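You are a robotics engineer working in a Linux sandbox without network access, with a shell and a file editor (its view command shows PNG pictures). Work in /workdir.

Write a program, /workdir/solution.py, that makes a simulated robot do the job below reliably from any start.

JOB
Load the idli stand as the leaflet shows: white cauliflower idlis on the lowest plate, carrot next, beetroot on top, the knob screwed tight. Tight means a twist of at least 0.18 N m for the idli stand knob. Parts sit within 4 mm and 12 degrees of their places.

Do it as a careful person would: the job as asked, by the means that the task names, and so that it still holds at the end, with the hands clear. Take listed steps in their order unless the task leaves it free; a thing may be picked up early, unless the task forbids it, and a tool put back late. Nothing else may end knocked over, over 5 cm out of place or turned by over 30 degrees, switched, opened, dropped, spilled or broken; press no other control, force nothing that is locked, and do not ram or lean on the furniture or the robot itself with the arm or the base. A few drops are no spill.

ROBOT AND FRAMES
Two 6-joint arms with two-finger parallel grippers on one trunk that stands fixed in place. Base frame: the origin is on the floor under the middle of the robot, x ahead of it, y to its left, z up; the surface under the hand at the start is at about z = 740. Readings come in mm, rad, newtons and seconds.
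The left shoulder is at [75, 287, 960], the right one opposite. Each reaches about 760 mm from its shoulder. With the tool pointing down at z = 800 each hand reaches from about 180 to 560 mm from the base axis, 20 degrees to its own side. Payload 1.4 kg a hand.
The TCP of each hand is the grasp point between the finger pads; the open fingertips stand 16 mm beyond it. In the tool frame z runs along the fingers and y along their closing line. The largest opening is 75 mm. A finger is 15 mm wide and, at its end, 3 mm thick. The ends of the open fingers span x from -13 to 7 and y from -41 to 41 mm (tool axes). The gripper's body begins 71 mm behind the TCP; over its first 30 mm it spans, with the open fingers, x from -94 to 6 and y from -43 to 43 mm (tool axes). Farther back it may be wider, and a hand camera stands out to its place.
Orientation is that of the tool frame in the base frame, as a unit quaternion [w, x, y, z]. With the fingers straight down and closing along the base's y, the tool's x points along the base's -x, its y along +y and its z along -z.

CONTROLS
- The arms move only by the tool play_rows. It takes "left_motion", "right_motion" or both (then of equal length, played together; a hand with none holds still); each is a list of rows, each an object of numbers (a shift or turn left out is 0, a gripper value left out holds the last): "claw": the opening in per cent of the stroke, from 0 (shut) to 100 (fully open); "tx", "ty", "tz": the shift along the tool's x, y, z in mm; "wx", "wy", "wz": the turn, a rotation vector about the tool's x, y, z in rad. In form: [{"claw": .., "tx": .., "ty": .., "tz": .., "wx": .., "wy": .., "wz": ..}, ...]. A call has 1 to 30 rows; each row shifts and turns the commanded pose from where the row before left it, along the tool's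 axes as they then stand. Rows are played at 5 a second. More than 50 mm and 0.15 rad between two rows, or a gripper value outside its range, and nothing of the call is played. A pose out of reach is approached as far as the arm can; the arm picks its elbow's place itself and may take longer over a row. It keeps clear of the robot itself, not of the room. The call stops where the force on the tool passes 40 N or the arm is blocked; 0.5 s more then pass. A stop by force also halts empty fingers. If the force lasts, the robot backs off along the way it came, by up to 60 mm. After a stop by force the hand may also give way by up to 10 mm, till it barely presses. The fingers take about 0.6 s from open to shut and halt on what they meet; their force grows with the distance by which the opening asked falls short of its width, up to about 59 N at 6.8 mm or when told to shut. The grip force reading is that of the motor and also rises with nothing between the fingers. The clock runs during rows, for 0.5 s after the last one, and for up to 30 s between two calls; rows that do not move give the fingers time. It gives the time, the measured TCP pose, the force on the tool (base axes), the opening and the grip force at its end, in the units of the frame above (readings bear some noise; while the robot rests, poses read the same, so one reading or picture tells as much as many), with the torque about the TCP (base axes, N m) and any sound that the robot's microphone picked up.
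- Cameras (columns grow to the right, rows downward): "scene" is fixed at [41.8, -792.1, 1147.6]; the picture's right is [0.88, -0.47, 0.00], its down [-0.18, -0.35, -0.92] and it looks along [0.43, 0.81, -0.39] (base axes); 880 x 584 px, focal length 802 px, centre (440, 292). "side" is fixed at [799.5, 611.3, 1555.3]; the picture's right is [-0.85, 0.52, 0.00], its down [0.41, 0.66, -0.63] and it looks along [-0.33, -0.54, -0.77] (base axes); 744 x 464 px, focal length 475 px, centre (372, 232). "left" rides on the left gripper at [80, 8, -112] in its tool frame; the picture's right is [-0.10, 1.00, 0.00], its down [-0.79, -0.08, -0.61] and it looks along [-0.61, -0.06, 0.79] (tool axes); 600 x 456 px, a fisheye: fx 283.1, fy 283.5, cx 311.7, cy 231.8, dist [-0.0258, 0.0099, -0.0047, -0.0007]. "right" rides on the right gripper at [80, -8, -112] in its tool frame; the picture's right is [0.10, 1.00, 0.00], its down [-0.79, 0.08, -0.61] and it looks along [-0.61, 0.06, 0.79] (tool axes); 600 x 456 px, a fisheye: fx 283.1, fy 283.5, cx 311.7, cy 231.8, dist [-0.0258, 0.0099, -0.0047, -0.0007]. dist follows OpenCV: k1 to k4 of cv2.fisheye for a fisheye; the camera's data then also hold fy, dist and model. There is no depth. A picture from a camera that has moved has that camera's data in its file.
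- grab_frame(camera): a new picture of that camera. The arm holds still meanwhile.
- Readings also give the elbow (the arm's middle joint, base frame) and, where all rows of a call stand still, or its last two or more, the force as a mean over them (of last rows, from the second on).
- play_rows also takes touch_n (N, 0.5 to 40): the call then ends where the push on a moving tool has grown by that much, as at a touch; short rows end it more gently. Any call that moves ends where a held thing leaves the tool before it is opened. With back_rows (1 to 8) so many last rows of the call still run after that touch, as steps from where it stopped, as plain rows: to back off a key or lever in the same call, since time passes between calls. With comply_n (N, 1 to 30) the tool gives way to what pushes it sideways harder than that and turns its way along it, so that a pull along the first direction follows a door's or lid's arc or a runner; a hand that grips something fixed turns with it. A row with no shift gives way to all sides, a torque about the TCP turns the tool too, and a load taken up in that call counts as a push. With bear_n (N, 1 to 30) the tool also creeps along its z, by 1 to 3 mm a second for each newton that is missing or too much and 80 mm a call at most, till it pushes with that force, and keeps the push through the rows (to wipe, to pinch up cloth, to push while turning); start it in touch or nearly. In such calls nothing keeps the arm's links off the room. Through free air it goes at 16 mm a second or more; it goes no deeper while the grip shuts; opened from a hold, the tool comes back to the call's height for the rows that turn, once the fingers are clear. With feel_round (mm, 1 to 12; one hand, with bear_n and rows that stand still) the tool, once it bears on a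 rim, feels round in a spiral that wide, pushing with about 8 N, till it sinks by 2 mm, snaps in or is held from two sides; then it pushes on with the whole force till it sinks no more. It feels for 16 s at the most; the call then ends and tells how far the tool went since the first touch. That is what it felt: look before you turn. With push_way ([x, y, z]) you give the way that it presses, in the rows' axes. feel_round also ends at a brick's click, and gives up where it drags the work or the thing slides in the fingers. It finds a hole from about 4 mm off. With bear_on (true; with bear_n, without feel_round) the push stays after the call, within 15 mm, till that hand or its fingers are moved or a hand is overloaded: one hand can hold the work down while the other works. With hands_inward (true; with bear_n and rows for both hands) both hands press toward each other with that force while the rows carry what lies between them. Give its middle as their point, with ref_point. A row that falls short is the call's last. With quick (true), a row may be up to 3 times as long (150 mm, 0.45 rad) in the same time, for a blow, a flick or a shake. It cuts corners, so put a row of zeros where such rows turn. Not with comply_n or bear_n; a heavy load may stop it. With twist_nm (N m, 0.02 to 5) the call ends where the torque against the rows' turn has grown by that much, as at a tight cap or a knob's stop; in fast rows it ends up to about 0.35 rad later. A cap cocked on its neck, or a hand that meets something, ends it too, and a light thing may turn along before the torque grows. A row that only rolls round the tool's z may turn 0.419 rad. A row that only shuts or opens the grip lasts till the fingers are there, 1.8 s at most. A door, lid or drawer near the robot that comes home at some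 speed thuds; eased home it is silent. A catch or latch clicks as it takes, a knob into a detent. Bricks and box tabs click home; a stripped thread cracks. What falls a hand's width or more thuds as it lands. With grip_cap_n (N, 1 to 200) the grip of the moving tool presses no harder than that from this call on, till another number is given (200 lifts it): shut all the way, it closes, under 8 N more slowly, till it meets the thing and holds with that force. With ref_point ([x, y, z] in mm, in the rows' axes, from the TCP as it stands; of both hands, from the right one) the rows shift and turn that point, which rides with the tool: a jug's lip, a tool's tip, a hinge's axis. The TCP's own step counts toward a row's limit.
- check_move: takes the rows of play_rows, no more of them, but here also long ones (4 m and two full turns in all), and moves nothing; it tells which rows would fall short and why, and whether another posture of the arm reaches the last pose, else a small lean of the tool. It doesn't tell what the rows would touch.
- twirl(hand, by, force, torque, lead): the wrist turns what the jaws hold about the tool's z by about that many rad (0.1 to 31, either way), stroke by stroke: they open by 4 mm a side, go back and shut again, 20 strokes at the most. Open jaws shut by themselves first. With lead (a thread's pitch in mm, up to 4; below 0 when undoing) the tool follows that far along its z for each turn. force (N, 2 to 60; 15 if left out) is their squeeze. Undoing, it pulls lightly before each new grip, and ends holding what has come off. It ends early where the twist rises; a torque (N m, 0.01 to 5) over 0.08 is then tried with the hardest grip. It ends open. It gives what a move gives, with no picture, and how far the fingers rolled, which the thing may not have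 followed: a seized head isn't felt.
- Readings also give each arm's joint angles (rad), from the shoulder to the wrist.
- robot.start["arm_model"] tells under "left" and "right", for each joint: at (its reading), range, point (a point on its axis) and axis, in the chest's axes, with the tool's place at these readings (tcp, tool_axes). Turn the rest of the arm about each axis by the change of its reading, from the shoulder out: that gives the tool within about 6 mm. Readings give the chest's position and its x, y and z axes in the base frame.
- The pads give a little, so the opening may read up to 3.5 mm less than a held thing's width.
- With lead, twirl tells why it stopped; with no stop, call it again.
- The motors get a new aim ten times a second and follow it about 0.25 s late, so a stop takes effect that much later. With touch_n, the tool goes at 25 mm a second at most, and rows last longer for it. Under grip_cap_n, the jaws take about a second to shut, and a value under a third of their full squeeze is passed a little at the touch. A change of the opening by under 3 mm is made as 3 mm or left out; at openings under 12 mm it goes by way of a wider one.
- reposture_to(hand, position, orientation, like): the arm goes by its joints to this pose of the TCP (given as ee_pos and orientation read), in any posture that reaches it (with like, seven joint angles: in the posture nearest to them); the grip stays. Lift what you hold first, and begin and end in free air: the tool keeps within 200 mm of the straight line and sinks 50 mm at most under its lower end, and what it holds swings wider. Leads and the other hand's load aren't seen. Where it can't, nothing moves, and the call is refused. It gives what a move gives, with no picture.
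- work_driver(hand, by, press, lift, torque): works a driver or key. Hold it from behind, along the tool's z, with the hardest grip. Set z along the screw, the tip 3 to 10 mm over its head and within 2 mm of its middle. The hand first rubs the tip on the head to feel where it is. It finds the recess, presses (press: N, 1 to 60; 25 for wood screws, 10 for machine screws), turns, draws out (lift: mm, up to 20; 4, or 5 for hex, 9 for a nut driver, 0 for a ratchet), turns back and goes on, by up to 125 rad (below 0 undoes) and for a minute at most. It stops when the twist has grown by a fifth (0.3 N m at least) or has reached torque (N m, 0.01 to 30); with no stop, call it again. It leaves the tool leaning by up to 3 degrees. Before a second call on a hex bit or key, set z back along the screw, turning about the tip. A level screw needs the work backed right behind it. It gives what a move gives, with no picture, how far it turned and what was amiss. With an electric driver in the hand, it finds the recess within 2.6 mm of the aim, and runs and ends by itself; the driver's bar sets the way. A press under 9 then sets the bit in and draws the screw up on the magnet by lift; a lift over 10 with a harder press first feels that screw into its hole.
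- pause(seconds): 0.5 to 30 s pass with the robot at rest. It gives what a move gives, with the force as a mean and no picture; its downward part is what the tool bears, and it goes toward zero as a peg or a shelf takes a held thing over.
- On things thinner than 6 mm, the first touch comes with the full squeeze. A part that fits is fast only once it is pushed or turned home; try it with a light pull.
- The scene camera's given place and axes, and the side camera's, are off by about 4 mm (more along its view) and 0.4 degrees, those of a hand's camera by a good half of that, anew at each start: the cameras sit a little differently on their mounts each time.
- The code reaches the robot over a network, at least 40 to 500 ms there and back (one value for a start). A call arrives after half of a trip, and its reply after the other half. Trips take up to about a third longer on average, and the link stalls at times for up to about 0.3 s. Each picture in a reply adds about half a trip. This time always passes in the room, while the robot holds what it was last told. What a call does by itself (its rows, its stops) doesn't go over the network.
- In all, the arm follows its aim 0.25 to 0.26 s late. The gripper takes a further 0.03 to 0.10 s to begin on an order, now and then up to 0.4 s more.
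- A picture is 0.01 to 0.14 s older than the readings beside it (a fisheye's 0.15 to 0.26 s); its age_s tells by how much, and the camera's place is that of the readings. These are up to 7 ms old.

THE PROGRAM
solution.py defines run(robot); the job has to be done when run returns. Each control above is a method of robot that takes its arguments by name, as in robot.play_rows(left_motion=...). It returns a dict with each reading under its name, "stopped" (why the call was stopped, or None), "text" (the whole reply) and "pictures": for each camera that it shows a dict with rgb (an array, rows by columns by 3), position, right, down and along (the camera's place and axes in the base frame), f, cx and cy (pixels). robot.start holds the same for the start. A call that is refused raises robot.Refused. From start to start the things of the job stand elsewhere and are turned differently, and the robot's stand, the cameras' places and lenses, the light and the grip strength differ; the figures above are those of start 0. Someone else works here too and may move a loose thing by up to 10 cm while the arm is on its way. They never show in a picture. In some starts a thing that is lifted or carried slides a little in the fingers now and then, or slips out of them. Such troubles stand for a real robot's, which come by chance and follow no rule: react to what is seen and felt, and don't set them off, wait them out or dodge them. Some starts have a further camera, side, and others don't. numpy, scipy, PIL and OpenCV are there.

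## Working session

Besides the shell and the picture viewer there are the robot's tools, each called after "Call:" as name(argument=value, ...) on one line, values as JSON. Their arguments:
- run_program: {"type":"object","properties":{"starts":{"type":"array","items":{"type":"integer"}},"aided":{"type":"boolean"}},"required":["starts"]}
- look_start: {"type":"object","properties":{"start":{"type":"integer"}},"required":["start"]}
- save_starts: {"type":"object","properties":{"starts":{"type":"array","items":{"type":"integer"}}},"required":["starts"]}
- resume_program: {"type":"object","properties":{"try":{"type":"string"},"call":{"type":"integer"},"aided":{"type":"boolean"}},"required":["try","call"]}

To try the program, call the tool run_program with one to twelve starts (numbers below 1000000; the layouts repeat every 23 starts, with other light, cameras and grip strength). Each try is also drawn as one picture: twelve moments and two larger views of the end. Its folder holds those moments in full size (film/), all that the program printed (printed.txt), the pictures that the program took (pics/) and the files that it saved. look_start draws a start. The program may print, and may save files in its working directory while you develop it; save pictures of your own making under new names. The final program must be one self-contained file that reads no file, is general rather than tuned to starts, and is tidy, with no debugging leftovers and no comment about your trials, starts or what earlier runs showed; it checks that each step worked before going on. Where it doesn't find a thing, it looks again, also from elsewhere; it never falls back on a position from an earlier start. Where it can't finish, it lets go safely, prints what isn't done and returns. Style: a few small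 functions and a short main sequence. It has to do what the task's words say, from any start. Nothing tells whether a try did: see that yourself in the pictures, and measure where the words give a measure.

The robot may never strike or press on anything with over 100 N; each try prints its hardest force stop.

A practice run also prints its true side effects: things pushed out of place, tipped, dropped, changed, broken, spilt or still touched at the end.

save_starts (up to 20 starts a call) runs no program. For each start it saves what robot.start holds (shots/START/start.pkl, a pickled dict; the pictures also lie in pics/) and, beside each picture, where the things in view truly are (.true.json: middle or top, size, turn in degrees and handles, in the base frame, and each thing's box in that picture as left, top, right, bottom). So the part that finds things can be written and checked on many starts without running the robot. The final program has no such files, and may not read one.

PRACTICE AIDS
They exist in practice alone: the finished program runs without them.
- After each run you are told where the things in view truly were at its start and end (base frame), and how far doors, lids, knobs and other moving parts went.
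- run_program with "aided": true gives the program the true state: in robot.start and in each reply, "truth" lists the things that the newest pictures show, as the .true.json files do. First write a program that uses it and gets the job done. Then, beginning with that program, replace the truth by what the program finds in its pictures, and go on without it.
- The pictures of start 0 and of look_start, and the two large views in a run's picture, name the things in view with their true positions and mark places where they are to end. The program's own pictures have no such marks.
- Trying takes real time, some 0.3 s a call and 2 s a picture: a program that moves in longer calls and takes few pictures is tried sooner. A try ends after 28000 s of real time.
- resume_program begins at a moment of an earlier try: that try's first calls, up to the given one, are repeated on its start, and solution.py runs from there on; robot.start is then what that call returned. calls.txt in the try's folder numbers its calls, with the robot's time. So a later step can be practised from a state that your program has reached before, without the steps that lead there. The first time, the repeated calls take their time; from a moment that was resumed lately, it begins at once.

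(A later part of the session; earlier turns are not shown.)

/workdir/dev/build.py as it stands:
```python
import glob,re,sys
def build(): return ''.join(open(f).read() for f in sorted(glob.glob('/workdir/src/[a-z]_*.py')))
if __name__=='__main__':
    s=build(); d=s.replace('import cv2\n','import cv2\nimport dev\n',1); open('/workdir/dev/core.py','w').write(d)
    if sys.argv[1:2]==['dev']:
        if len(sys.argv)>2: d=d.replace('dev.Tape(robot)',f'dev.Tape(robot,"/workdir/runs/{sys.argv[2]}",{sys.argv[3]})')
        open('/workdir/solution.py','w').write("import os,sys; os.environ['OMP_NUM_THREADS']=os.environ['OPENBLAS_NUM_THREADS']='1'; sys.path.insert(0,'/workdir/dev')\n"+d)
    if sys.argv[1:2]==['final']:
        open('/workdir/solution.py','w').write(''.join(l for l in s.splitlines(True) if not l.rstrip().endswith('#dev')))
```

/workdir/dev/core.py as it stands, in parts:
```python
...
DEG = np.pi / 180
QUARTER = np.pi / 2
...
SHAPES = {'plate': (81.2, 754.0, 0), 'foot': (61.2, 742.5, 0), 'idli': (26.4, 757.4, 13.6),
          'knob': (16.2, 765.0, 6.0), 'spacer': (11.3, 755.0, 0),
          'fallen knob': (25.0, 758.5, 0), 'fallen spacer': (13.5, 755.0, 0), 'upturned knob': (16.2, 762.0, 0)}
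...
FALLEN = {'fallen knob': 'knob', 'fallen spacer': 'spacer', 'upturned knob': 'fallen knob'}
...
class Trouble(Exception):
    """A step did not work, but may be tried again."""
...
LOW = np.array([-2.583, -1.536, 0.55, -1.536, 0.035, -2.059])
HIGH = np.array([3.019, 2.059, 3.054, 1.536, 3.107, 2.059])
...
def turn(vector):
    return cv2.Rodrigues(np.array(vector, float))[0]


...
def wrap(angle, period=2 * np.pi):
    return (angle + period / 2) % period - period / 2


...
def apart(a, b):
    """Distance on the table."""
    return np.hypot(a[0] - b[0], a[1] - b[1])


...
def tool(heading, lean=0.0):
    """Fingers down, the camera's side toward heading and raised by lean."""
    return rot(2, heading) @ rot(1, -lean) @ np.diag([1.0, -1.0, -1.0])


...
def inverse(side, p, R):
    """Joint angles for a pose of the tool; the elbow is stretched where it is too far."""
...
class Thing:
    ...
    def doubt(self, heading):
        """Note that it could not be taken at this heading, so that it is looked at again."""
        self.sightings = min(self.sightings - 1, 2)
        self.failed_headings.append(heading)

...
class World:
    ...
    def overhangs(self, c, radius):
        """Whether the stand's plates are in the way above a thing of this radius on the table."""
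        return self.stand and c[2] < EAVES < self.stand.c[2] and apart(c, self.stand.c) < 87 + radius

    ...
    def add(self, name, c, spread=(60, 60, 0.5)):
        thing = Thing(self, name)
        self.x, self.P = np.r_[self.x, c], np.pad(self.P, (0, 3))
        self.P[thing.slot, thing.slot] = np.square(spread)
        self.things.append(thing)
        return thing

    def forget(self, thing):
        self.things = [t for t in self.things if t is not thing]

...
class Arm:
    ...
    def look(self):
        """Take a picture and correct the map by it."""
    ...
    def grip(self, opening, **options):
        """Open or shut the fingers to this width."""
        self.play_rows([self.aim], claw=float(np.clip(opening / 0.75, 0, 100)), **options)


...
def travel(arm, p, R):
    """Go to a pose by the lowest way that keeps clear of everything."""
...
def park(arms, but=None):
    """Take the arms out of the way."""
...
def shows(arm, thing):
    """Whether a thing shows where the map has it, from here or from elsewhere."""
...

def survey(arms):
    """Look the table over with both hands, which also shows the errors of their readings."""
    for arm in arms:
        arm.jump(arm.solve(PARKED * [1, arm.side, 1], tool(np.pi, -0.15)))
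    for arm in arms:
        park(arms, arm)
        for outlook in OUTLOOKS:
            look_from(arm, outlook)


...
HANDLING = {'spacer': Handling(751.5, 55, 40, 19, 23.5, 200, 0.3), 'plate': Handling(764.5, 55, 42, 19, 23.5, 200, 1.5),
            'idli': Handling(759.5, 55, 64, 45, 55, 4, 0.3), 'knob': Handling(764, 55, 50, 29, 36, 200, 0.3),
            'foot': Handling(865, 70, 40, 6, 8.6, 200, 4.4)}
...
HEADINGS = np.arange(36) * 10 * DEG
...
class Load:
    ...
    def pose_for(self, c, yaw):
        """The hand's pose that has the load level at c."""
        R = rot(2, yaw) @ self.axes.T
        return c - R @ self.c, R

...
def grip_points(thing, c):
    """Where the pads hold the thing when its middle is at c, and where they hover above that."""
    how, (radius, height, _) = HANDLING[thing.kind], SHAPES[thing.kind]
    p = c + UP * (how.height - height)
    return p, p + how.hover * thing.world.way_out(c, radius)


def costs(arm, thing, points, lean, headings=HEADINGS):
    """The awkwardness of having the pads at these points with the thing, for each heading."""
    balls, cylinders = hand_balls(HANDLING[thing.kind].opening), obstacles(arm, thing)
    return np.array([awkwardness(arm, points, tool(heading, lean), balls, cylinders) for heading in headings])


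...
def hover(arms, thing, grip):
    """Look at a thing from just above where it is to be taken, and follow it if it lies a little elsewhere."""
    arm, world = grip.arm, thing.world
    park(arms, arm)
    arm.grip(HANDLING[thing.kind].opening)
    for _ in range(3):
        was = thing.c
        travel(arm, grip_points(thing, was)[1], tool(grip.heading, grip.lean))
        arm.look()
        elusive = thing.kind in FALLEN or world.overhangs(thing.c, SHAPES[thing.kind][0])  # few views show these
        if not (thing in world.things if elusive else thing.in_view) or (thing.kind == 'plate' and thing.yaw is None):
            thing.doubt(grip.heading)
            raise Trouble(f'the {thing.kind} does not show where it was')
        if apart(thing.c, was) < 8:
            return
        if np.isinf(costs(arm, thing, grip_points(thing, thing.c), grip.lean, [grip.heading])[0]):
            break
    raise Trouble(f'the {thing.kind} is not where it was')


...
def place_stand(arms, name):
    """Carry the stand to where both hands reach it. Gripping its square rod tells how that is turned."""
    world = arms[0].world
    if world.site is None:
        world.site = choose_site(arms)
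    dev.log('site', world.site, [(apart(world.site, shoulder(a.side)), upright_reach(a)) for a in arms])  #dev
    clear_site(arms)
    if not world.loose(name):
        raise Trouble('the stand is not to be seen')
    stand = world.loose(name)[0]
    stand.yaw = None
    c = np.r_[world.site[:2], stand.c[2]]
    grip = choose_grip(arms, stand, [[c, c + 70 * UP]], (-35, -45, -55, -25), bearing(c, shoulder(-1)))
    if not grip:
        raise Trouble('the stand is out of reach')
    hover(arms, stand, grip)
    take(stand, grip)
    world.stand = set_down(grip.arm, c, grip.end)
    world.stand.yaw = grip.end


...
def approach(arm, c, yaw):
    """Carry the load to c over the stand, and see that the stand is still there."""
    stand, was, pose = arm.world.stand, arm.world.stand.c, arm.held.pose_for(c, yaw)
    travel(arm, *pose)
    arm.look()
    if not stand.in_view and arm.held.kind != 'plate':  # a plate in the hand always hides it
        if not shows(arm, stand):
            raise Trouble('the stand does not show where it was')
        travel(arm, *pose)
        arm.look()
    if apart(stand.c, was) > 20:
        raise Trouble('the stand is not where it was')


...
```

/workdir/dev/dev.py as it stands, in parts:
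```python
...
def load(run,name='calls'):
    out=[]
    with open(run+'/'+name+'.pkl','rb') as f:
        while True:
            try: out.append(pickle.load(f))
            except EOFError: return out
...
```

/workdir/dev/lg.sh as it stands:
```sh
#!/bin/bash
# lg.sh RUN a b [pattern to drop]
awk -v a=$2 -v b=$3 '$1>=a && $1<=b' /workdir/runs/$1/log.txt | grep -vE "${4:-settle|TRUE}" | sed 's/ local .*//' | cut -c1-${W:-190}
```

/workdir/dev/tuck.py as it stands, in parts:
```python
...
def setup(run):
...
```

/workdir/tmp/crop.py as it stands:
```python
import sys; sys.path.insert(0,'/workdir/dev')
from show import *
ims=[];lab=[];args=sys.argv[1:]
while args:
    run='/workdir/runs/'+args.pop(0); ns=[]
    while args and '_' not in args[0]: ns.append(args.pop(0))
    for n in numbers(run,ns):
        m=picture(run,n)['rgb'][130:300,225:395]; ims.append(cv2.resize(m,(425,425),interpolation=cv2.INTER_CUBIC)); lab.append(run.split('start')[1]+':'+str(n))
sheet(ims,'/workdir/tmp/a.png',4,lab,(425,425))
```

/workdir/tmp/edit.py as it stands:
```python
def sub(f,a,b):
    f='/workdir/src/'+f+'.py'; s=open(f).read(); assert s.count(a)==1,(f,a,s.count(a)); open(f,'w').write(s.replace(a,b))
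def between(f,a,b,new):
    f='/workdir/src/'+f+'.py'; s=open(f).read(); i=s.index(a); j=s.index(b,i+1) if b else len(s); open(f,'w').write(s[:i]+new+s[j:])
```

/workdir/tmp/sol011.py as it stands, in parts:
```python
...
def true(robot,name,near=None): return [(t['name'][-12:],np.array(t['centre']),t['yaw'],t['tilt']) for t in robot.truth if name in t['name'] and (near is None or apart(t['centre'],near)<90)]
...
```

```bash
cd /workdir && grep -hE "TUCKED|FOUND|NOT TUCK" runs/021_*/log.txt | cut -c1-220; W=170 dev/lg.sh 021_start823 70 175 "settle|TRUE|travel|missing" | head -90
```

```text
 149 TUCKED knob [328.5 180.1 765. ] 90.68 73.15 plates 3
 539 FOUND []
 125 TUCKED spacer [401.6 -72.  755. ] 94.81 -30.15 plates 3
 539 FOUND [[spacer [401.7 -73.  755. ] 95.23]]
 125 TUCKED knob [305.6  19.6 765. ] 91.31 102.87 plates 1
 224 FOUND [[knob [305.7  18.1 765. ] 89.23]]
 145 TUCKED knob [334.  -60.1 765. ] 87.01 -81.67 plates 2
 365 FOUND [[knob [335.3 -61.3 765. ] 88.61]]
 235 TUCKED beetroot [408.9 132.  757.4] 101.98 33.47 plates 1
 338 FOUND [[beetroot [407.6 129.8 757.4] 100.28] [beetroot [ 334.5 -137.8  757.8] 213.78] [beetroot [ 404.9 -216.   757.6] 302.94] [beetroot [ 253.6 -284.2  757.5] 366.53]]
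  74   look 25 right [317.  -31.6 805.8] sifsiis 21
  77  gripped spacer 21.40 [-0.9 -1.1 -1.8]
  79    held [ 0.8  0.3 -0. ] 0.90
  79   look 26 right [319.4 -29.2 803.6] issifi 20
  81    held [ 0.1  0.3 -0. ] 0.87
  81   look 27 right [ 298.6 -152.7  804.8] iiiiiiiii 20
  83  set down spacer [-1.2 -1.   0.6] [-0.2  0.6  0.2]
  87   look 28 right [ 300.4 -152.9  799.5] iissiiiii 21
  87  grip foot [523.2  14.8 742.3] [left [130. -35.  60.   0.] 0] 3.24
  92    pruned foot [523.1  14.6 742.3] 16 True
  92   look 29 left [523.3  11.7 937.7] iiiisiiiiisiikiF 21
  92 TROUBLE foot the foot does not show where it was
  94   look 30 left [527.3 108.3 959.9] ssiiiifiksiiiiii 21
  94 site [320.  72. 740.] [[345.81 420] [453.85 370]]
  94  grip foot [591.9  38.6 742.4] [left [140. -45.  60.   0.] 0] 3.55
  97   look 31 left [591.2  39.6 927.8] iikfiiii 21
 100  gripped foot 10.50 [-0.4  0.1 -2. ]
 100 TROUBLE foot the fingers did not close squarely on the foot
 104   look 32 left [592.1  37.8 934.3] fiikiiii 21
 104 site [320.  72. 740.] [[345.81 420] [453.85 370]]
 104  grip foot [592.2  38.6 742.4] [right [190. -55. 240.   0.] 0] 4.66
 109   look 33 right [591.3  38.7 946.8] pk 21
 109 TROUBLE foot the foot does not show where it was
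 109 site [320.  72. 740.] [[345.81 420] [453.85 370]]
 109  grip foot [592.2  38.6 742.4] [left [150. -45.  60.   0.] 0] 10.55
 114   look 34 left [590.8  38.6 937. ] iifiikii 21
 121  gripped foot 10.50 [ 0.5 -0.4  1.3]
 121 TROUBLE foot the fingers did not close squarely on the foot
 125   look 35 left [591.3  39.1 931.6] fiiiikii 21
 125 site [320.  72. 740.] [[345.81 420] [453.85 370]]
 125  grip foot [592.7  39.4 742.4] [right [200. -55. 240.   0.] 0] 13.37
 130   look 36 right [591.5  40.5 939.6] kp 21
 130 TROUBLE foot the foot does not show where it was
 130 site [320.  72. 740.] [[345.81 420] [453.85 370]]
 130  grip foot [592.7  39.4 742.4] [left [160. -45.  60.   0.] 0] 17.55
 135   look 37 left [592.3  38.8 938.6] ifiik 21
 137  gripped foot 10.50 [-0.8 -0.4 -0.3]
 137 TROUBLE foot the fingers did not close squarely on the foot
 141   look 38 left [592.1  38.6 932.3] fiiki 21
 141 site [320.  72. 740.] [[345.81 420] [453.85 370]]
 141  grip foot [592.7  39.5 742.4] [right [210. -55. 240.   0.] 0] 22.08
 146   look 39 right [591.9  42.5 938.9] p 21
 146 TROUBLE foot the foot does not show where it was
 146 site [320.  72. 740.] [[345.81 420] [453.85 370]]
 146  grip foot [592.7  39.5 742.4] [left [170. -45.  60.   0.] 0] 24.58
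 151   look 40 left [590.6  39.8 934.1] fiik 21
 158  gripped foot 10.30 [-0.7 -1.1 -0.2]
 158 TROUBLE foot the fingers did not close squarely on the foot
 162   look 41 left [592.   38.9 931.2] fiik 21
 162 site [320.  72. 740.] [[345.81 420] [453.85 370]]
 162  grip foot [591.9  39.3 742.3] [right [220. -55. 240.   0.] 0] 30.79
 167   look 42 right [592.1  40.5 938.5] p 21
 167 TROUBLE foot the foot does not show where it was
 167 site [320.  72. 740.] [[345.81 420] [453.85 370]]
 167  grip foot [591.9  39.3 742.3] [right [180. -55. 240.   0.] 0] 32.26
 170   look 43 right [590.2  36.5 930.1] pk 21
 170 TROUBLE foot the foot does not show where it was
 170 GIVEN UP the step "foot" did not work
 174   look 44 right [590.9  37.3 929.9] kp 21
```

```bash
cd /workdir && python3 dev/show.py 021_start823 96 108 129 169; grep -h " grip foot" runs/01[3-8]*/log.txt runs/02*/log.txt | sed 's/[][]/ /g' | awk '{print $9}' | sort | uniq -c; cat > tmp/t2.py <<'EOF'
import sys; sys.path.insert(0,'/workdir/dev')
from tuck import *
W,arms=setup('/workdir/runs/021_start823'); W.things=[]
for x in (500,560,600,640,680,720):
    row=''
    for y in (-200,-100,0,100,200):
        t=W.add('foot',[x,y,742.5]); out=[]; W.extent[0]=max(690,x+86)
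        for leans in ((-25,-35,-45),(-25,-35,-45,-55),(-25,-35,-45,-55,-65,-75)):
            ok=np.any([np.isfinite(costs(a,t,grip_points(t,t.c),l*DEG)) for a in arms for l in leans],0)
            H=HEADINGS[ok]; out.append(int(100*np.mean([len(H) and abs(wrap(H-y0*DEG,QUARTER)).min()<18*DEG for y0 in range(90)])))
        row+='  %3d/%3d/%3d'%tuple(out); W.forget(t)
    print(x,row,flush=True)
EOF
python3 tmp/t2.py; python3 - <<'EOF'
import glob,json
P={}
for f in glob.glob('/workdir/shots/*/pics/*scene.true.json'):
    T=json.load(open(f)); T=T['things'] if isinstance(T,dict) else T
    for t in T:
        if 'foot' in t['name']: P[int(f.split('/')[3])%23]=[int(v) for v in t['centre'][:2]]
print(sorted(P.values()))
EOF
```

```text
    109 -35.
     16 -45.
      5 -55.
500   100/100/100  100/100/100  100/100/100  100/100/100  100/100/100
560   100/100/100  100/100/100  100/100/100  100/100/100  100/100/100
600   100/100/100  100/100/100  100/100/100  100/100/100  100/100/100
640   100/100/100   72/100/100    0/100/100  100/100/100  100/100/100
680     0/100/100    0/ 83/100    0/ 50/100    0/100/100   83/100/100
720     0/ 38/100    0/  0/100    0/  0/100    0/ 38/100    0/ 83/100
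[[449, 10], [454, 3], [455, -12], [458, -53], [461, 68], [469, 15], [483, 14], [484, 29], [485, -93], [488, 58], [491, -45], [493, -74], [493, 94], [500, 60], [513, 42], [514, 110], [520, 17], [534, -103], [541, -94], [548, -13], [548, 71], [564, -53], [637, -108]]
```

View /workdir/tmp/a.png

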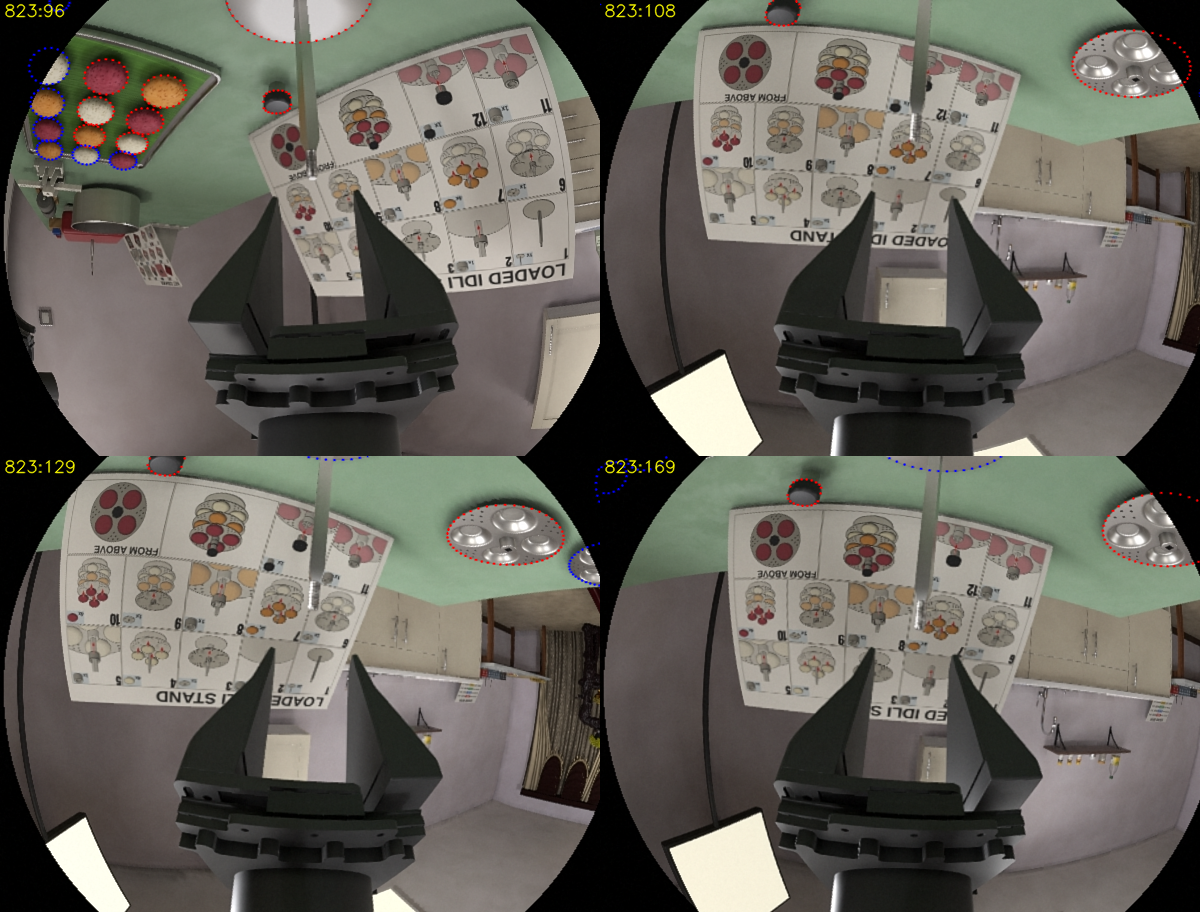

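```bash
cd /workdir && cat > tmp/e6.py <<'EOF'
import sys; sys.path.insert(0,'/workdir/tmp')
from edit import *
sub('f_seek','''def survey(arms):''','''def visit(arm, pose, thing, elusive):
    """Go to a pose by a thing and tell whether that is there. If it does not show, look from elsewhere and return.

    An elusive thing, which few views show, counts as there unless the picture tells otherwise."""
    travel(arm, *pose)
    arm.look()
    if not (thing.in_view or elusive):
        if not shows(arm, thing):
            return False
        travel(arm, *pose)
        arm.look()
    return thing in arm.world.things


def survey(arms):''')
between('g_hold','''    arm, world = grip.arm, thing.world
    park(arms, arm)''','''            thing.doubt(grip.heading)
            raise Trouble(f'the {thing.kind} does not show''','''    arm, R = grip.arm, tool(grip.heading, grip.lean)
    elusive = thing.kind in FALLEN or thing.world.overhangs(thing.c, SHAPES[thing.kind][0])
    park(arms, arm)
    arm.grip(HANDLING[thing.kind].opening)
    for _ in range(3):
        was = thing.c
        there = visit(arm, (grip_points(thing, was)[1], R), thing, elusive)
        if not there or (thing.kind == 'plate' and thing.yaw is None):
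''')
between('h_job','''    stand, was, pose = arm.world.stand''','''    if apart(stand.c, was) > 20:''','''    stand, was = arm.world.stand, arm.world.stand.c
    if not visit(arm, arm.held.pose_for(c, yaw), stand, arm.held.kind == 'plate'):  # a plate in the hand hides it
        raise Trouble('the stand does not show where it was')
''')
sub('h_job',"(-35, -45, -55, -25)","(-35, -45, -55, -25, -65)")
EOF
python3 tmp/e6.py; python3 dev/build.py dev; grep -n TROUBLE runs/021_start820/log.txt | cut -c1-150;  n=$(grep "TROUBLE tight" runs/021_start820/log.txt | awk '{print $1}'); W=150 dev/lg.sh 021_start820 $((n-32)) $((n+25)) "settle|TRUE|look" ; tail -8 runs/021_start820/log.txt | cut -c1-150
```

```text
98:  88 TROUBLE foot the knob slipped out of the fingers
140: 126 TROUBLE foot the knob slipped out of the fingers
183: 177 TROUBLE foot the fingers did not close squarely on the foot
754: 841 TROUBLE tightening stopped in row 4 (left hand): the held thing left the tool; the commanded pose is now the measured one
 820  wind -45.00 press 2 twist 0.11 0.06 spun 0.18 29.30 [10.8  0.6 -3.8]
 822  wind -90.00 press 2 twist 0.05 0.00 spun -0.21 29.40 [ 8.8 -7.4 -3.8]
 824  wind -135.00 press 2 twist 0.04 -0.01 spun 0.08 29.40 [  1.4 -11.9  -3.9]
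 826  wind -180.00 press 2 twist 0.05 0.00 spun 1.06 29.30 [-7.4 -9.7 -3.6]
 839  wind -45.00 press 2 twist 0.21 0.16 spun 25.61 29.40 [10.   1.9 -1.3]
 839 STOPPED stopped in row 4 (left hand): the held thing left the tool; the commanded pose is now the measured one
 839 TEXT play_rows [stopped in row 4 (left hand): the held thing left the tool; the commanded pose is now the measured one]
 841 TROUBLE tightening stopped in row 4 (left hand): the held thing left the tool; the commanded pose is now the measured one
 846   travel left [324.6  85.  959. ] margin 25 height 965 ends [6.47 15.12]
 855  wind -45.00 press 2 twist 0.22 0.16 spun 42.56 31.50 [-0.9  0.6 -1. ]
 858  wind -55.00 press 20 twist 0.37 0.31 spun 1.14 31.50 [-0.9  0.4 -0.7]
 860  wind -65.00 press 20 twist 0.44 0.38 spun 0.32 31.50 [-1.   0.4 -0.7]
 863 DONE 0 left; t 1435.80
 863   travel left [280. 420. 980.] margin 25 height 0 ends [15.43 101.29]
 855   look 200 left [323.8  87.3 923. ] p 1 local [ 2.8 -0.1 -0.7 -5.4 -7.7  2.8]
 855  wind -45.00 press 2 twist 0.22 0.16 spun 42.56 31.50 [-0.9  0.6 -1. ]
 858   look 201 left [324.1  87.5 923.3] p 1 local [ 2.8  0.1 -0.4 -4.1 -7.6  2.6]
 858  wind -55.00 press 20 twist 0.37 0.31 spun 1.14 31.50 [-0.9  0.4 -0.7]
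 860   look 202 left [324.   87.6 923.3] p 1 local [ 2.2  0.2 -0.3 -3.6 -6.   2.1]
 860  wind -65.00 press 20 twist 0.44 0.38 spun 0.32 31.50 [-1.   0.4 -0.7]
 863 DONE 0 left; t 1435.80
 863   travel left [280. 420. 980.] margin 25 height 0 ends [15.43 101.29]
```

```bash
cd /workdir && W=110 dev/lg.sh 021_start820 640 842 "TRUE|look|travel|settle" | awk 'NR%1==0' | grep -E "wind -(45|180)|grip|lower" | cut -c1-100 | tail -36; python3 tmp/crop.py 021_start820 803-840
```

```text
 642  wind -45.00 press 2 twist 0.05 -0.01 spun -0.23 31.70 [ 0.3 -0.5 -1.4]
 648  wind -180.00 press 2 twist 0.06 0.00 spun 0.01 31.70 [-0.2 -0.8 -1.6]
 656  wind -45.00 press 2 twist 0.02 -0.04 spun 0.12 31.70 [ 1.5 -0.5 -1.9]
 662  wind -180.00 press 2 twist 0.05 -0.00 spun 0.10 31.70 [-1.2 -1.8 -2.4]
 670  wind -45.00 press 2 twist 0.02 -0.03 spun 0.06 31.70 [ 1.7 -0.4 -1.3]
 676  wind -180.00 press 2 twist 0.08 0.04 spun -0.09 31.70 [-1.3 -2.  -1.4]
 687  wind -45.00 press 2 twist 0.04 -0.01 spun 0.30 31.70 [ 2.5 -0.1 -0.6]
 693  wind -180.00 press 2 twist 0.02 -0.02 spun 0.03 31.70 [-2.  -2.7 -0.9]
 706  wind -45.00 press 2 twist 0.07 0.03 spun 0.01 31.90 [ 1.4 -0.4 -1. ]
 712  wind -180.00 press 2 twist 0.08 0.04 spun 0.32 31.70 [-1.3 -1.8 -0.9]
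 725  wind -45.00 press 2 twist 0.02 -0.03 spun -0.05 31.20 [ 3.3 -0.2 -0.7]
 731  wind -180.00 press 2 twist 0.04 -0.00 spun 0.14 31.20 [-2.5 -3.4 -0.9]
 744  wind -45.00 press 2 twist 0.07 0.03 spun -0.07 31.20 [ 1.6 -0.2  0.4]
 750  wind -180.00 press 2 twist 0.06 0.01 spun 0.14 31.20 [-1.2 -1.9  0.2]
 763  wind -45.00 press 2 twist 0.05 0.00 spun -0.02 30.80 [ 7.2  0.3 -1.3]
 769  wind -180.00 press 2 twist 0.04 -0.01 spun -1.19 30.80 [-4.9 -5.9 -1.5]
 782  wind -45.00 press 2 twist 0.05 0.00 spun 0.04 29.80 [ 9.4  0.7 -0.9]
 788  wind -180.00 press 2 twist 0.01 -0.04 spun -1.31 29.80 [-6.3 -7.8 -1.3]
 801  wind -45.00 press 2 twist 0.07 0.02 spun -0.32 29.80 [8.4 0.4 0.7]
 807  wind -180.00 press 2 twist 0.08 0.03 spun 0.08 29.60 [-5.3 -7.3  1.4]
 820  wind -45.00 press 2 twist 0.11 0.06 spun 0.18 29.30 [10.8  0.6 -3.8]
 826  wind -180.00 press 2 twist 0.05 0.00 spun 1.06 29.30 [-7.4 -9.7 -3.6]
 839  wind -45.00 press 2 twist 0.21 0.16 spun 25.61 29.40 [10.   1.9 -1.3]
```

View /workdir/tmp/a.png

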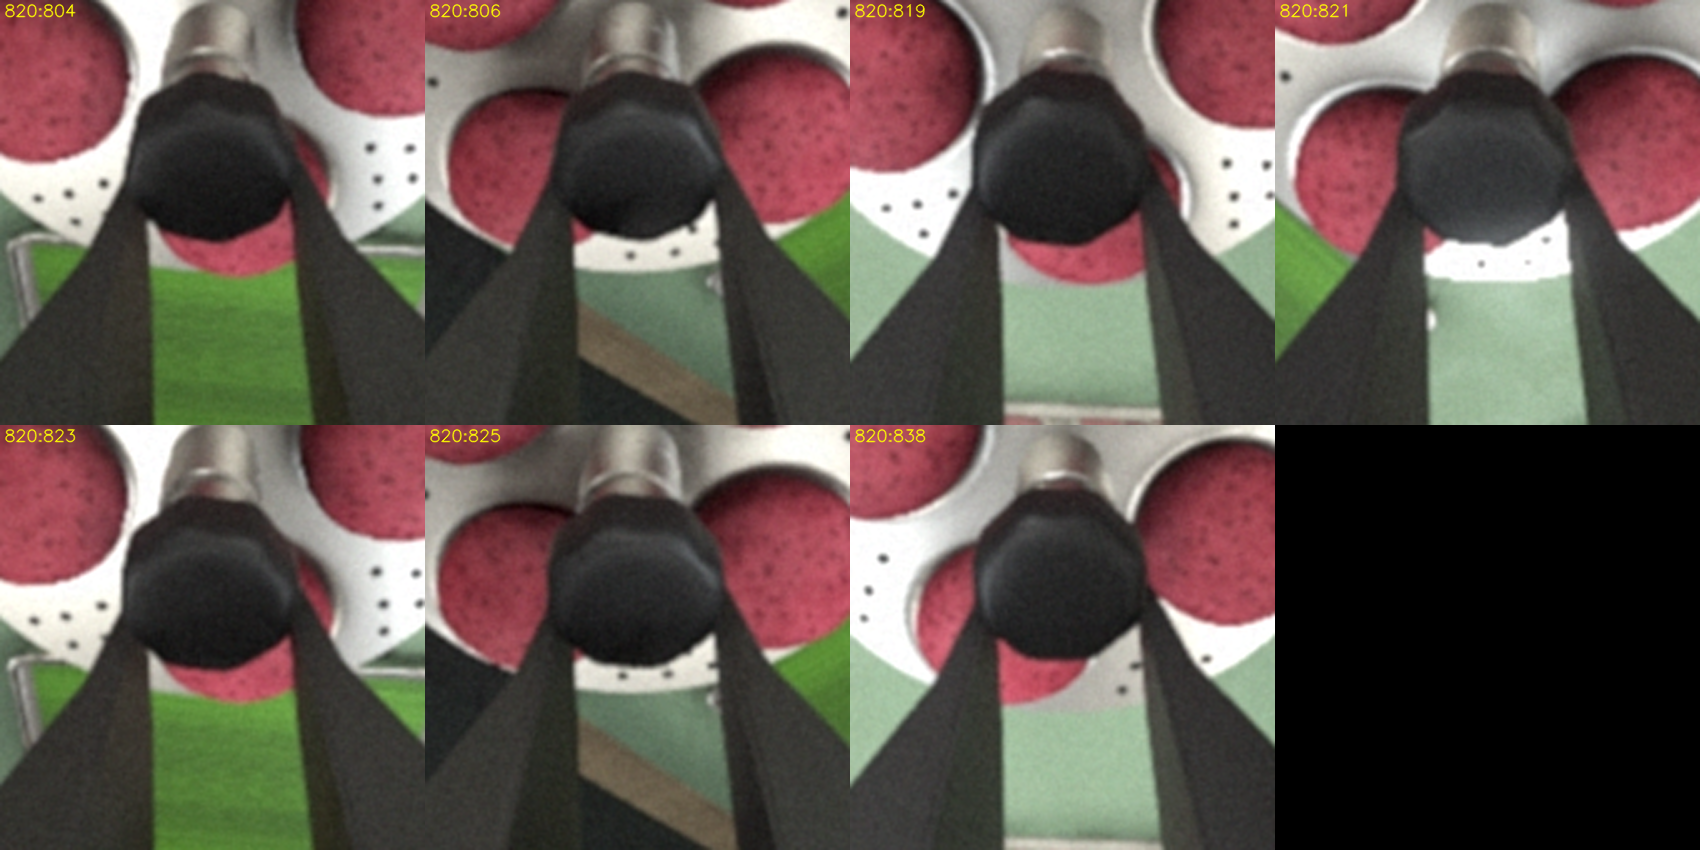

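```bash
cd /workdir && W=110 dev/lg.sh 021_start820 648 656 "TRUE|travel|look"; W=110 dev/lg.sh 021_start820 750 763 "TRUE|travel|look"; W=110 dev/lg.sh 021_start820 807 820 "TRUE|travel|look"; python3 - <<'EOF'
import sys; sys.path.insert(0,'/workdir/dev')
import dev,numpy as np; from core import *
np.set_printoptions(precision=3)
L=dev.load('/workdir/runs/021_start820')
for n in [*range(648,655),*range(807,819)]:
    e=L[n]; r=e['r']
    if e['name']=='grab_frame': continue
    M=e['kw']['left_motion']
    print(n,len(M),np.round([M[0][k] for k in ('tx','ty','tz')],1),np.delete(r['left_joint angles'],2),r['left_wrist_force'],r['left_finger_gap'],[l[:150] for l in r['text'].split('\n') if 'joints allow' in l])
print(LOW,HIGH)
EOF
```

```text
 648  wind -180.00 press 2 twist 0.06 0.00 spun 0.01 31.70 [-0.2 -0.8 -1.6]
 651    settle [ 0.1  1.9 -1.4] [ 0.3  0.2 -0.1]
 652    settle [ 0.1  0.1 -1.1] [-0.2  0.3 -0. ]
 656  wind -45.00 press 2 twist 0.02 -0.04 spun 0.12 31.70 [ 1.5 -0.5 -1.9]
 750  wind -180.00 press 2 twist 0.06 0.01 spun 0.14 31.20 [-1.2 -1.9  0.2]
 753    settle [ 2.7  6.4 -3.5] [ 0.3 -0.   0.1]
 754    settle [ 2.8  5.2 -2.2] [0.1 0.1 1.2]
 755    settle [4.5 3.8 0.8] [-0.3 -0.3  0.3]
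 756    settle [ 1.7  5.9 -0.5] [0.2 0.3 0.4]
 757    settle [6.1 3.3 0.2] [-0.4 -0.6  0.8]
 758    settle [4.8 4.  0.7] [-0.2 -0.2  1. ]
 763  wind -45.00 press 2 twist 0.05 0.00 spun -0.02 30.80 [ 7.2  0.3 -1.3]
 807  wind -180.00 press 2 twist 0.08 0.03 spun 0.08 29.60 [-5.3 -7.3  1.4]
 810    settle [ 5.9  6.5 -4.4] [0.3 0.1 0.5]
 811    settle [5.3 4.5 1.7] [-0.6 -0.3  1. ]
 812    settle [ 4.4  7.2 -2.5] [0.7 0.4 1.2]
 813    settle [ 4.2  5.1 -3.5] [-0.2  0.1  0.1]
 814    settle [ 4.9  6.  -1.8] [ 0.1 -0.2  0.4]
 815    settle [4.3 4.  1.3] [-0.6 -0.   1. ]
 820  wind -45.00 press 2 twist 0.11 0.06 spun 0.18 29.30 [10.8  0.6 -3.8]
648 2 [ 5.1  1.3 -8.2] [ 0.794  0.326  1.623  1.201  1.531 -1.435] [-0.3, -0.1, -2.1] 31.7 ["left joints allow a turn about the tool's z of: [0.524, -3.665]"]
649 1 [0. 0. 0.] [ 0.796  0.326  1.623  1.203  1.532 -1.428] [-0.9, 0.9, -1.7] 49.8 ["left joints allow a turn about the tool's z of: [0.524, -3.665]"]
650 27 [ 2.2 -1.1  7. ] [0.545 0.34  1.611 1.21  1.543 1.463] [2.2, -1.9, 1.9] 49.8 ["left joints allow a turn about the tool's z of: [3.665, -0.524]"]
651 2 [ 3.2 -1.3  1.1] [0.545 0.34  1.611 1.206 1.532 1.464] [2.5, -1.2, 1.0] 49.8 ["left joints allow a turn about the tool's z of: [3.665, -0.524]"]
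652 1 [0. 0. 0.] [0.545 0.34  1.614 1.201 1.531 1.466] [1.4, -1.8, -0.1] 31.7 ["left joints allow a turn about the tool's z of: [3.665, -0.524]"]
653 2 [-0.8  2.3 -3. ] [0.55  0.339 1.614 1.203 1.538 1.468] [-0.3, -0.9, -1.7] 31.7 ["left joints allow a turn about the tool's z of: [3.665, -0.524]"]
654 9 [0.6 1.4 5.6] [0.597 0.459 1.443 1.253 1.539 0.731] [0.1, 0.3, 0.6] 31.7 ["left joints allow a turn about the tool's z of: [2.967, -1.222]"]
807 2 [ 2.7 -2.   7.3] [ 0.78   0.314  1.625  1.201  1.489 -1.452] [-0.8, -3.8, 9.0] 29.6 ["left joints allow a turn about the tool's z of: [0.524, -3.665]"]
808 1 [0. 0. 0.] [ 0.768  0.326  1.655  1.19   1.527 -1.464] [-0.5, -0.8, 1.0] 49.6 ["left joints allow a turn about the tool's z of: [0.524, -3.665]"]
809 28 [ 0.1  1.8 -4.3] [0.508 0.346 1.614 1.196 1.545 1.454] [4.0, -2.1, 1.1] 49.6 ["left joints allow a turn about the tool's z of: [3.665, -0.524]"]
810 2 [  8.1  -1.6 -10.5] [0.511 0.33  1.613 1.199 1.534 1.463] [0.7, -0.3, -1.0] 49.6 ["left joints allow a turn about the tool's z of: [3.665, -0.524]"]
811 2 [-4.6  3.8 15.8] [0.515 0.344 1.609 1.211 1.55  1.468] [-3.8, 2.5, -0.5] 49.6 ["left joints allow a turn about the tool's z of: [3.665, -0.524]"]
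812 2 [ 4.1 -1.1 -6.4] [0.515 0.34  1.62  1.192 1.536 1.447] [2.3, -1.1, 0.7] 49.6 ["left joints allow a turn about the tool's z of: [3.665, -0.524]"]
813 2 [-4.  -1.2 -6.6] [0.513 0.337 1.616 1.197 1.545 1.454] [0.3, 0.0, -1.5] 49.6 ["left joints allow a turn about the tool's z of: [3.665, -0.524]"]
814 2 [ 4.3 -0.  -3. ] [0.513 0.333 1.611 1.203 1.532 1.464] [0.2, -0.4, -1.2] 49.6 ["left joints allow a turn about the tool's z of: [3.665, -0.524]"]
815 2 [-4.3  9.2 20.1] [0.513 0.34  1.614 1.208 1.545 1.468] [0.1, 1.5, 2.4] 49.6 ["left joints allow a turn about the tool's z of: [3.665, -0.524]"]
816 1 [0. 0. 0.] [0.513 0.346 1.614 1.208 1.545 1.47 ] [0.3, -0.1, 2.1] 29.8 ["left joints allow a turn about the tool's z of: [3.665, -0.524]"]
817 2 [  1.6 -11.7 -12.4] [0.513 0.344 1.613 1.199 1.541 1.454] [0.8, -1.1, -1.3] 29.6 ["left joints allow a turn about the tool's z of: [3.665, -0.524]"]
818 8 [-0.   6.3 10. ] [0.56  0.459 1.45  1.222 1.529 0.721] [-1.3, 0.8, -1.0] 29.3 ["left joints allow a turn about the tool's z of: [2.793, -1.222]"]
[-2.583 -1.536  0.55  -1.536  0.035 -2.059] [3.019 2.059 3.054 1.536 3.107 2.059]
```

```bash
cd /workdir && cat > tmp/drift.py <<'EOF'
import sys,glob; sys.path.insert(0,'/workdir/dev')
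import dev,numpy as np; from core import *
np.set_printoptions(precision=0,suppress=True)
def trace(run):
    L=dev.load(run); cmd={}; out=[]
    for n,e in enumerate(L):
        r,kw=e['r'],e['kw']
        if e['name']=='reposture_to': cmd[kw['hand']]=[np.array(kw['position']),Rotation.from_quat(np.roll(kw['orientation'],-1)).as_matrix(),0]
        if e['name']=='play_rows':
            h='left' if 'left_motion' in kw else 'right'; p,R,k=cmd[h]
            for row in kw[h+'_motion']:
                p=p+R@[row[a] for a in('tx','ty','tz')]; R=R@turn([row[a] for a in('wx','wy','wz')]); k+=1
            cmd[h]=[p,R,k]; q=np.delete(r[h+'_joint angles'],2)
            out.append((n,h,k,1000*(inverse(1 if h=='left' else -1,p,R)-q),kw[h+'_motion'][0].get('claw'),len(kw[h+'_motion'])))
    return out
if __name__=='__main__':
    for run in sys.argv[1:]:
        T=trace(run); G=[t for t in T if t[4]==0]
        print(run.split('/')[-1],' '.join(f'{t[2]}:{t[3][0]:.0f}' for t in G[-14:]),'| worst before',np.abs([t[3] for t in G[:-13]]).max(0),max(t[2] for t in G[:-13]))
EOF
python3 tmp/drift.py runs/021_start8{20,03,06,07,11} runs/020_start{75,801,802} runs/018_start6? runs/017_start5?
```

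```text
021_start820 93:0 218:4 286:-0 354:2 429:8 506:7 584:15 662:7 740:19 818:21 895:22 974:25 1052:29 23:2 | worst before [ 7. 20. 17. 22.  8.  9.] 310
021_start803 313:8 362:4 472:4 539:-2 608:-2 674:-5 742:-3 811:-4 876:-5 942:-6 1012:-6 1078:-9 1146:-4 1216:-5 | worst before [ 8. 19. 14. 21. 10. 10.] 526
021_start806 260:-2 25:1 132:-2 205:-2 272:-3 338:-5 406:-2 472:-3 538:-3 604:-2 672:-0 740:-0 810:-3 899:-2 | worst before [ 7. 20. 13. 15. 13.  8.] 360
021_start807 407:8 526:3 663:-2 728:4 796:2 861:2 928:2 994:6 1062:2 1130:-3 1198:8 1264:6 1332:3 1406:4 | worst before [ 8. 21. 18. 16. 11.  8.] 647
021_start811 64:6 137:-0 250:-2 318:7 386:5 456:7 533:3 609:3 678:4 746:5 815:5 884:5 959:3 1041:-3 | worst before [ 6. 18. 12. 15. 12.  6.] 431
020_start75 249:-4 35:3 146:-3 212:-7 278:-5 344:-4 410:-4 476:-6 543:-5 608:-6 676:-5 744:-5 811:-5 884:-4 | worst before [ 5. 25. 12. 16. 12. 10.] 292
020_start801 354:2 430:3 590:-5 660:2 726:1 794:0 860:-0 932:-6 1011:-7 1089:-6 1168:-10 1248:-6 1327:-7 1408:-11 | worst before [ 5. 18. 14. 15. 11.  7.] 354
020_start802 318:-2 388:1 520:3 586:4 652:6 729:4 795:9 862:9 928:12 994:11 1061:11 1127:13 1195:7 1269:10 | worst before [ 6. 24. 12. 17. 10. 10.] 322
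018_start60 24:3 82:2 212:3 281:2 349:3 416:1 483:0 550:2 617:-1 688:-3 755:0 826:-4 893:1 965:-2 | worst before [ 6. 19. 12. 16. 11.  7.] 330
018_start65 22:-3 24:3 156:-4 228:-3 295:-0 361:2 430:-6 498:-6 566:-4 632:5 704:-2 783:-2 861:2 931:3 | worst before [ 7. 19. 15. 14.  9.  9.] 371
017_start52 124:-0 186:1 302:3 372:-1 438:-0 506:-1 576:1 645:-2 713:1 779:1 848:1 921:14 995:6 1077:1 | worst before [ 8. 20. 12. 20. 11.  9.] 355
017_start54 38:2 121:5 239:1 306:-4 379:3 447:-2 514:-1 582:-1 650:0 718:3 787:6 855:3 926:8 997:4 | worst before [ 6. 18. 17. 18. 10.  8.] 366
017_start55 22:-1 22:3 21:2 89:-2 155:-3 224:-2 302:-1 378:1 450:-1 529:-2 607:7 685:5 763:6 846:4 | worst before [ 5. 18. 15. 13. 12.  6.] 334Traceback (most recent call last):
  File "/workdir/tmp/drift.py", line 19, in <module>
    print(run.split('/')[-1],' '.join(f'{t[2]}:{t[3][0]:.0f}' for t in G[-14:]),'| worst before',np.abs([t[3] for t in G[:-13]]).max(0),max(t[2] for t in G[:-13]))
                                                                                                 ~~~~~~~~~~~~~~~~~~~~~~~~~~~~~~~~~~~^^^
    return umr_maximum(a, axis, None, out, keepdims, initial, where)
ValueError: zero-size array to reduction operation maximum which has no identity
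```

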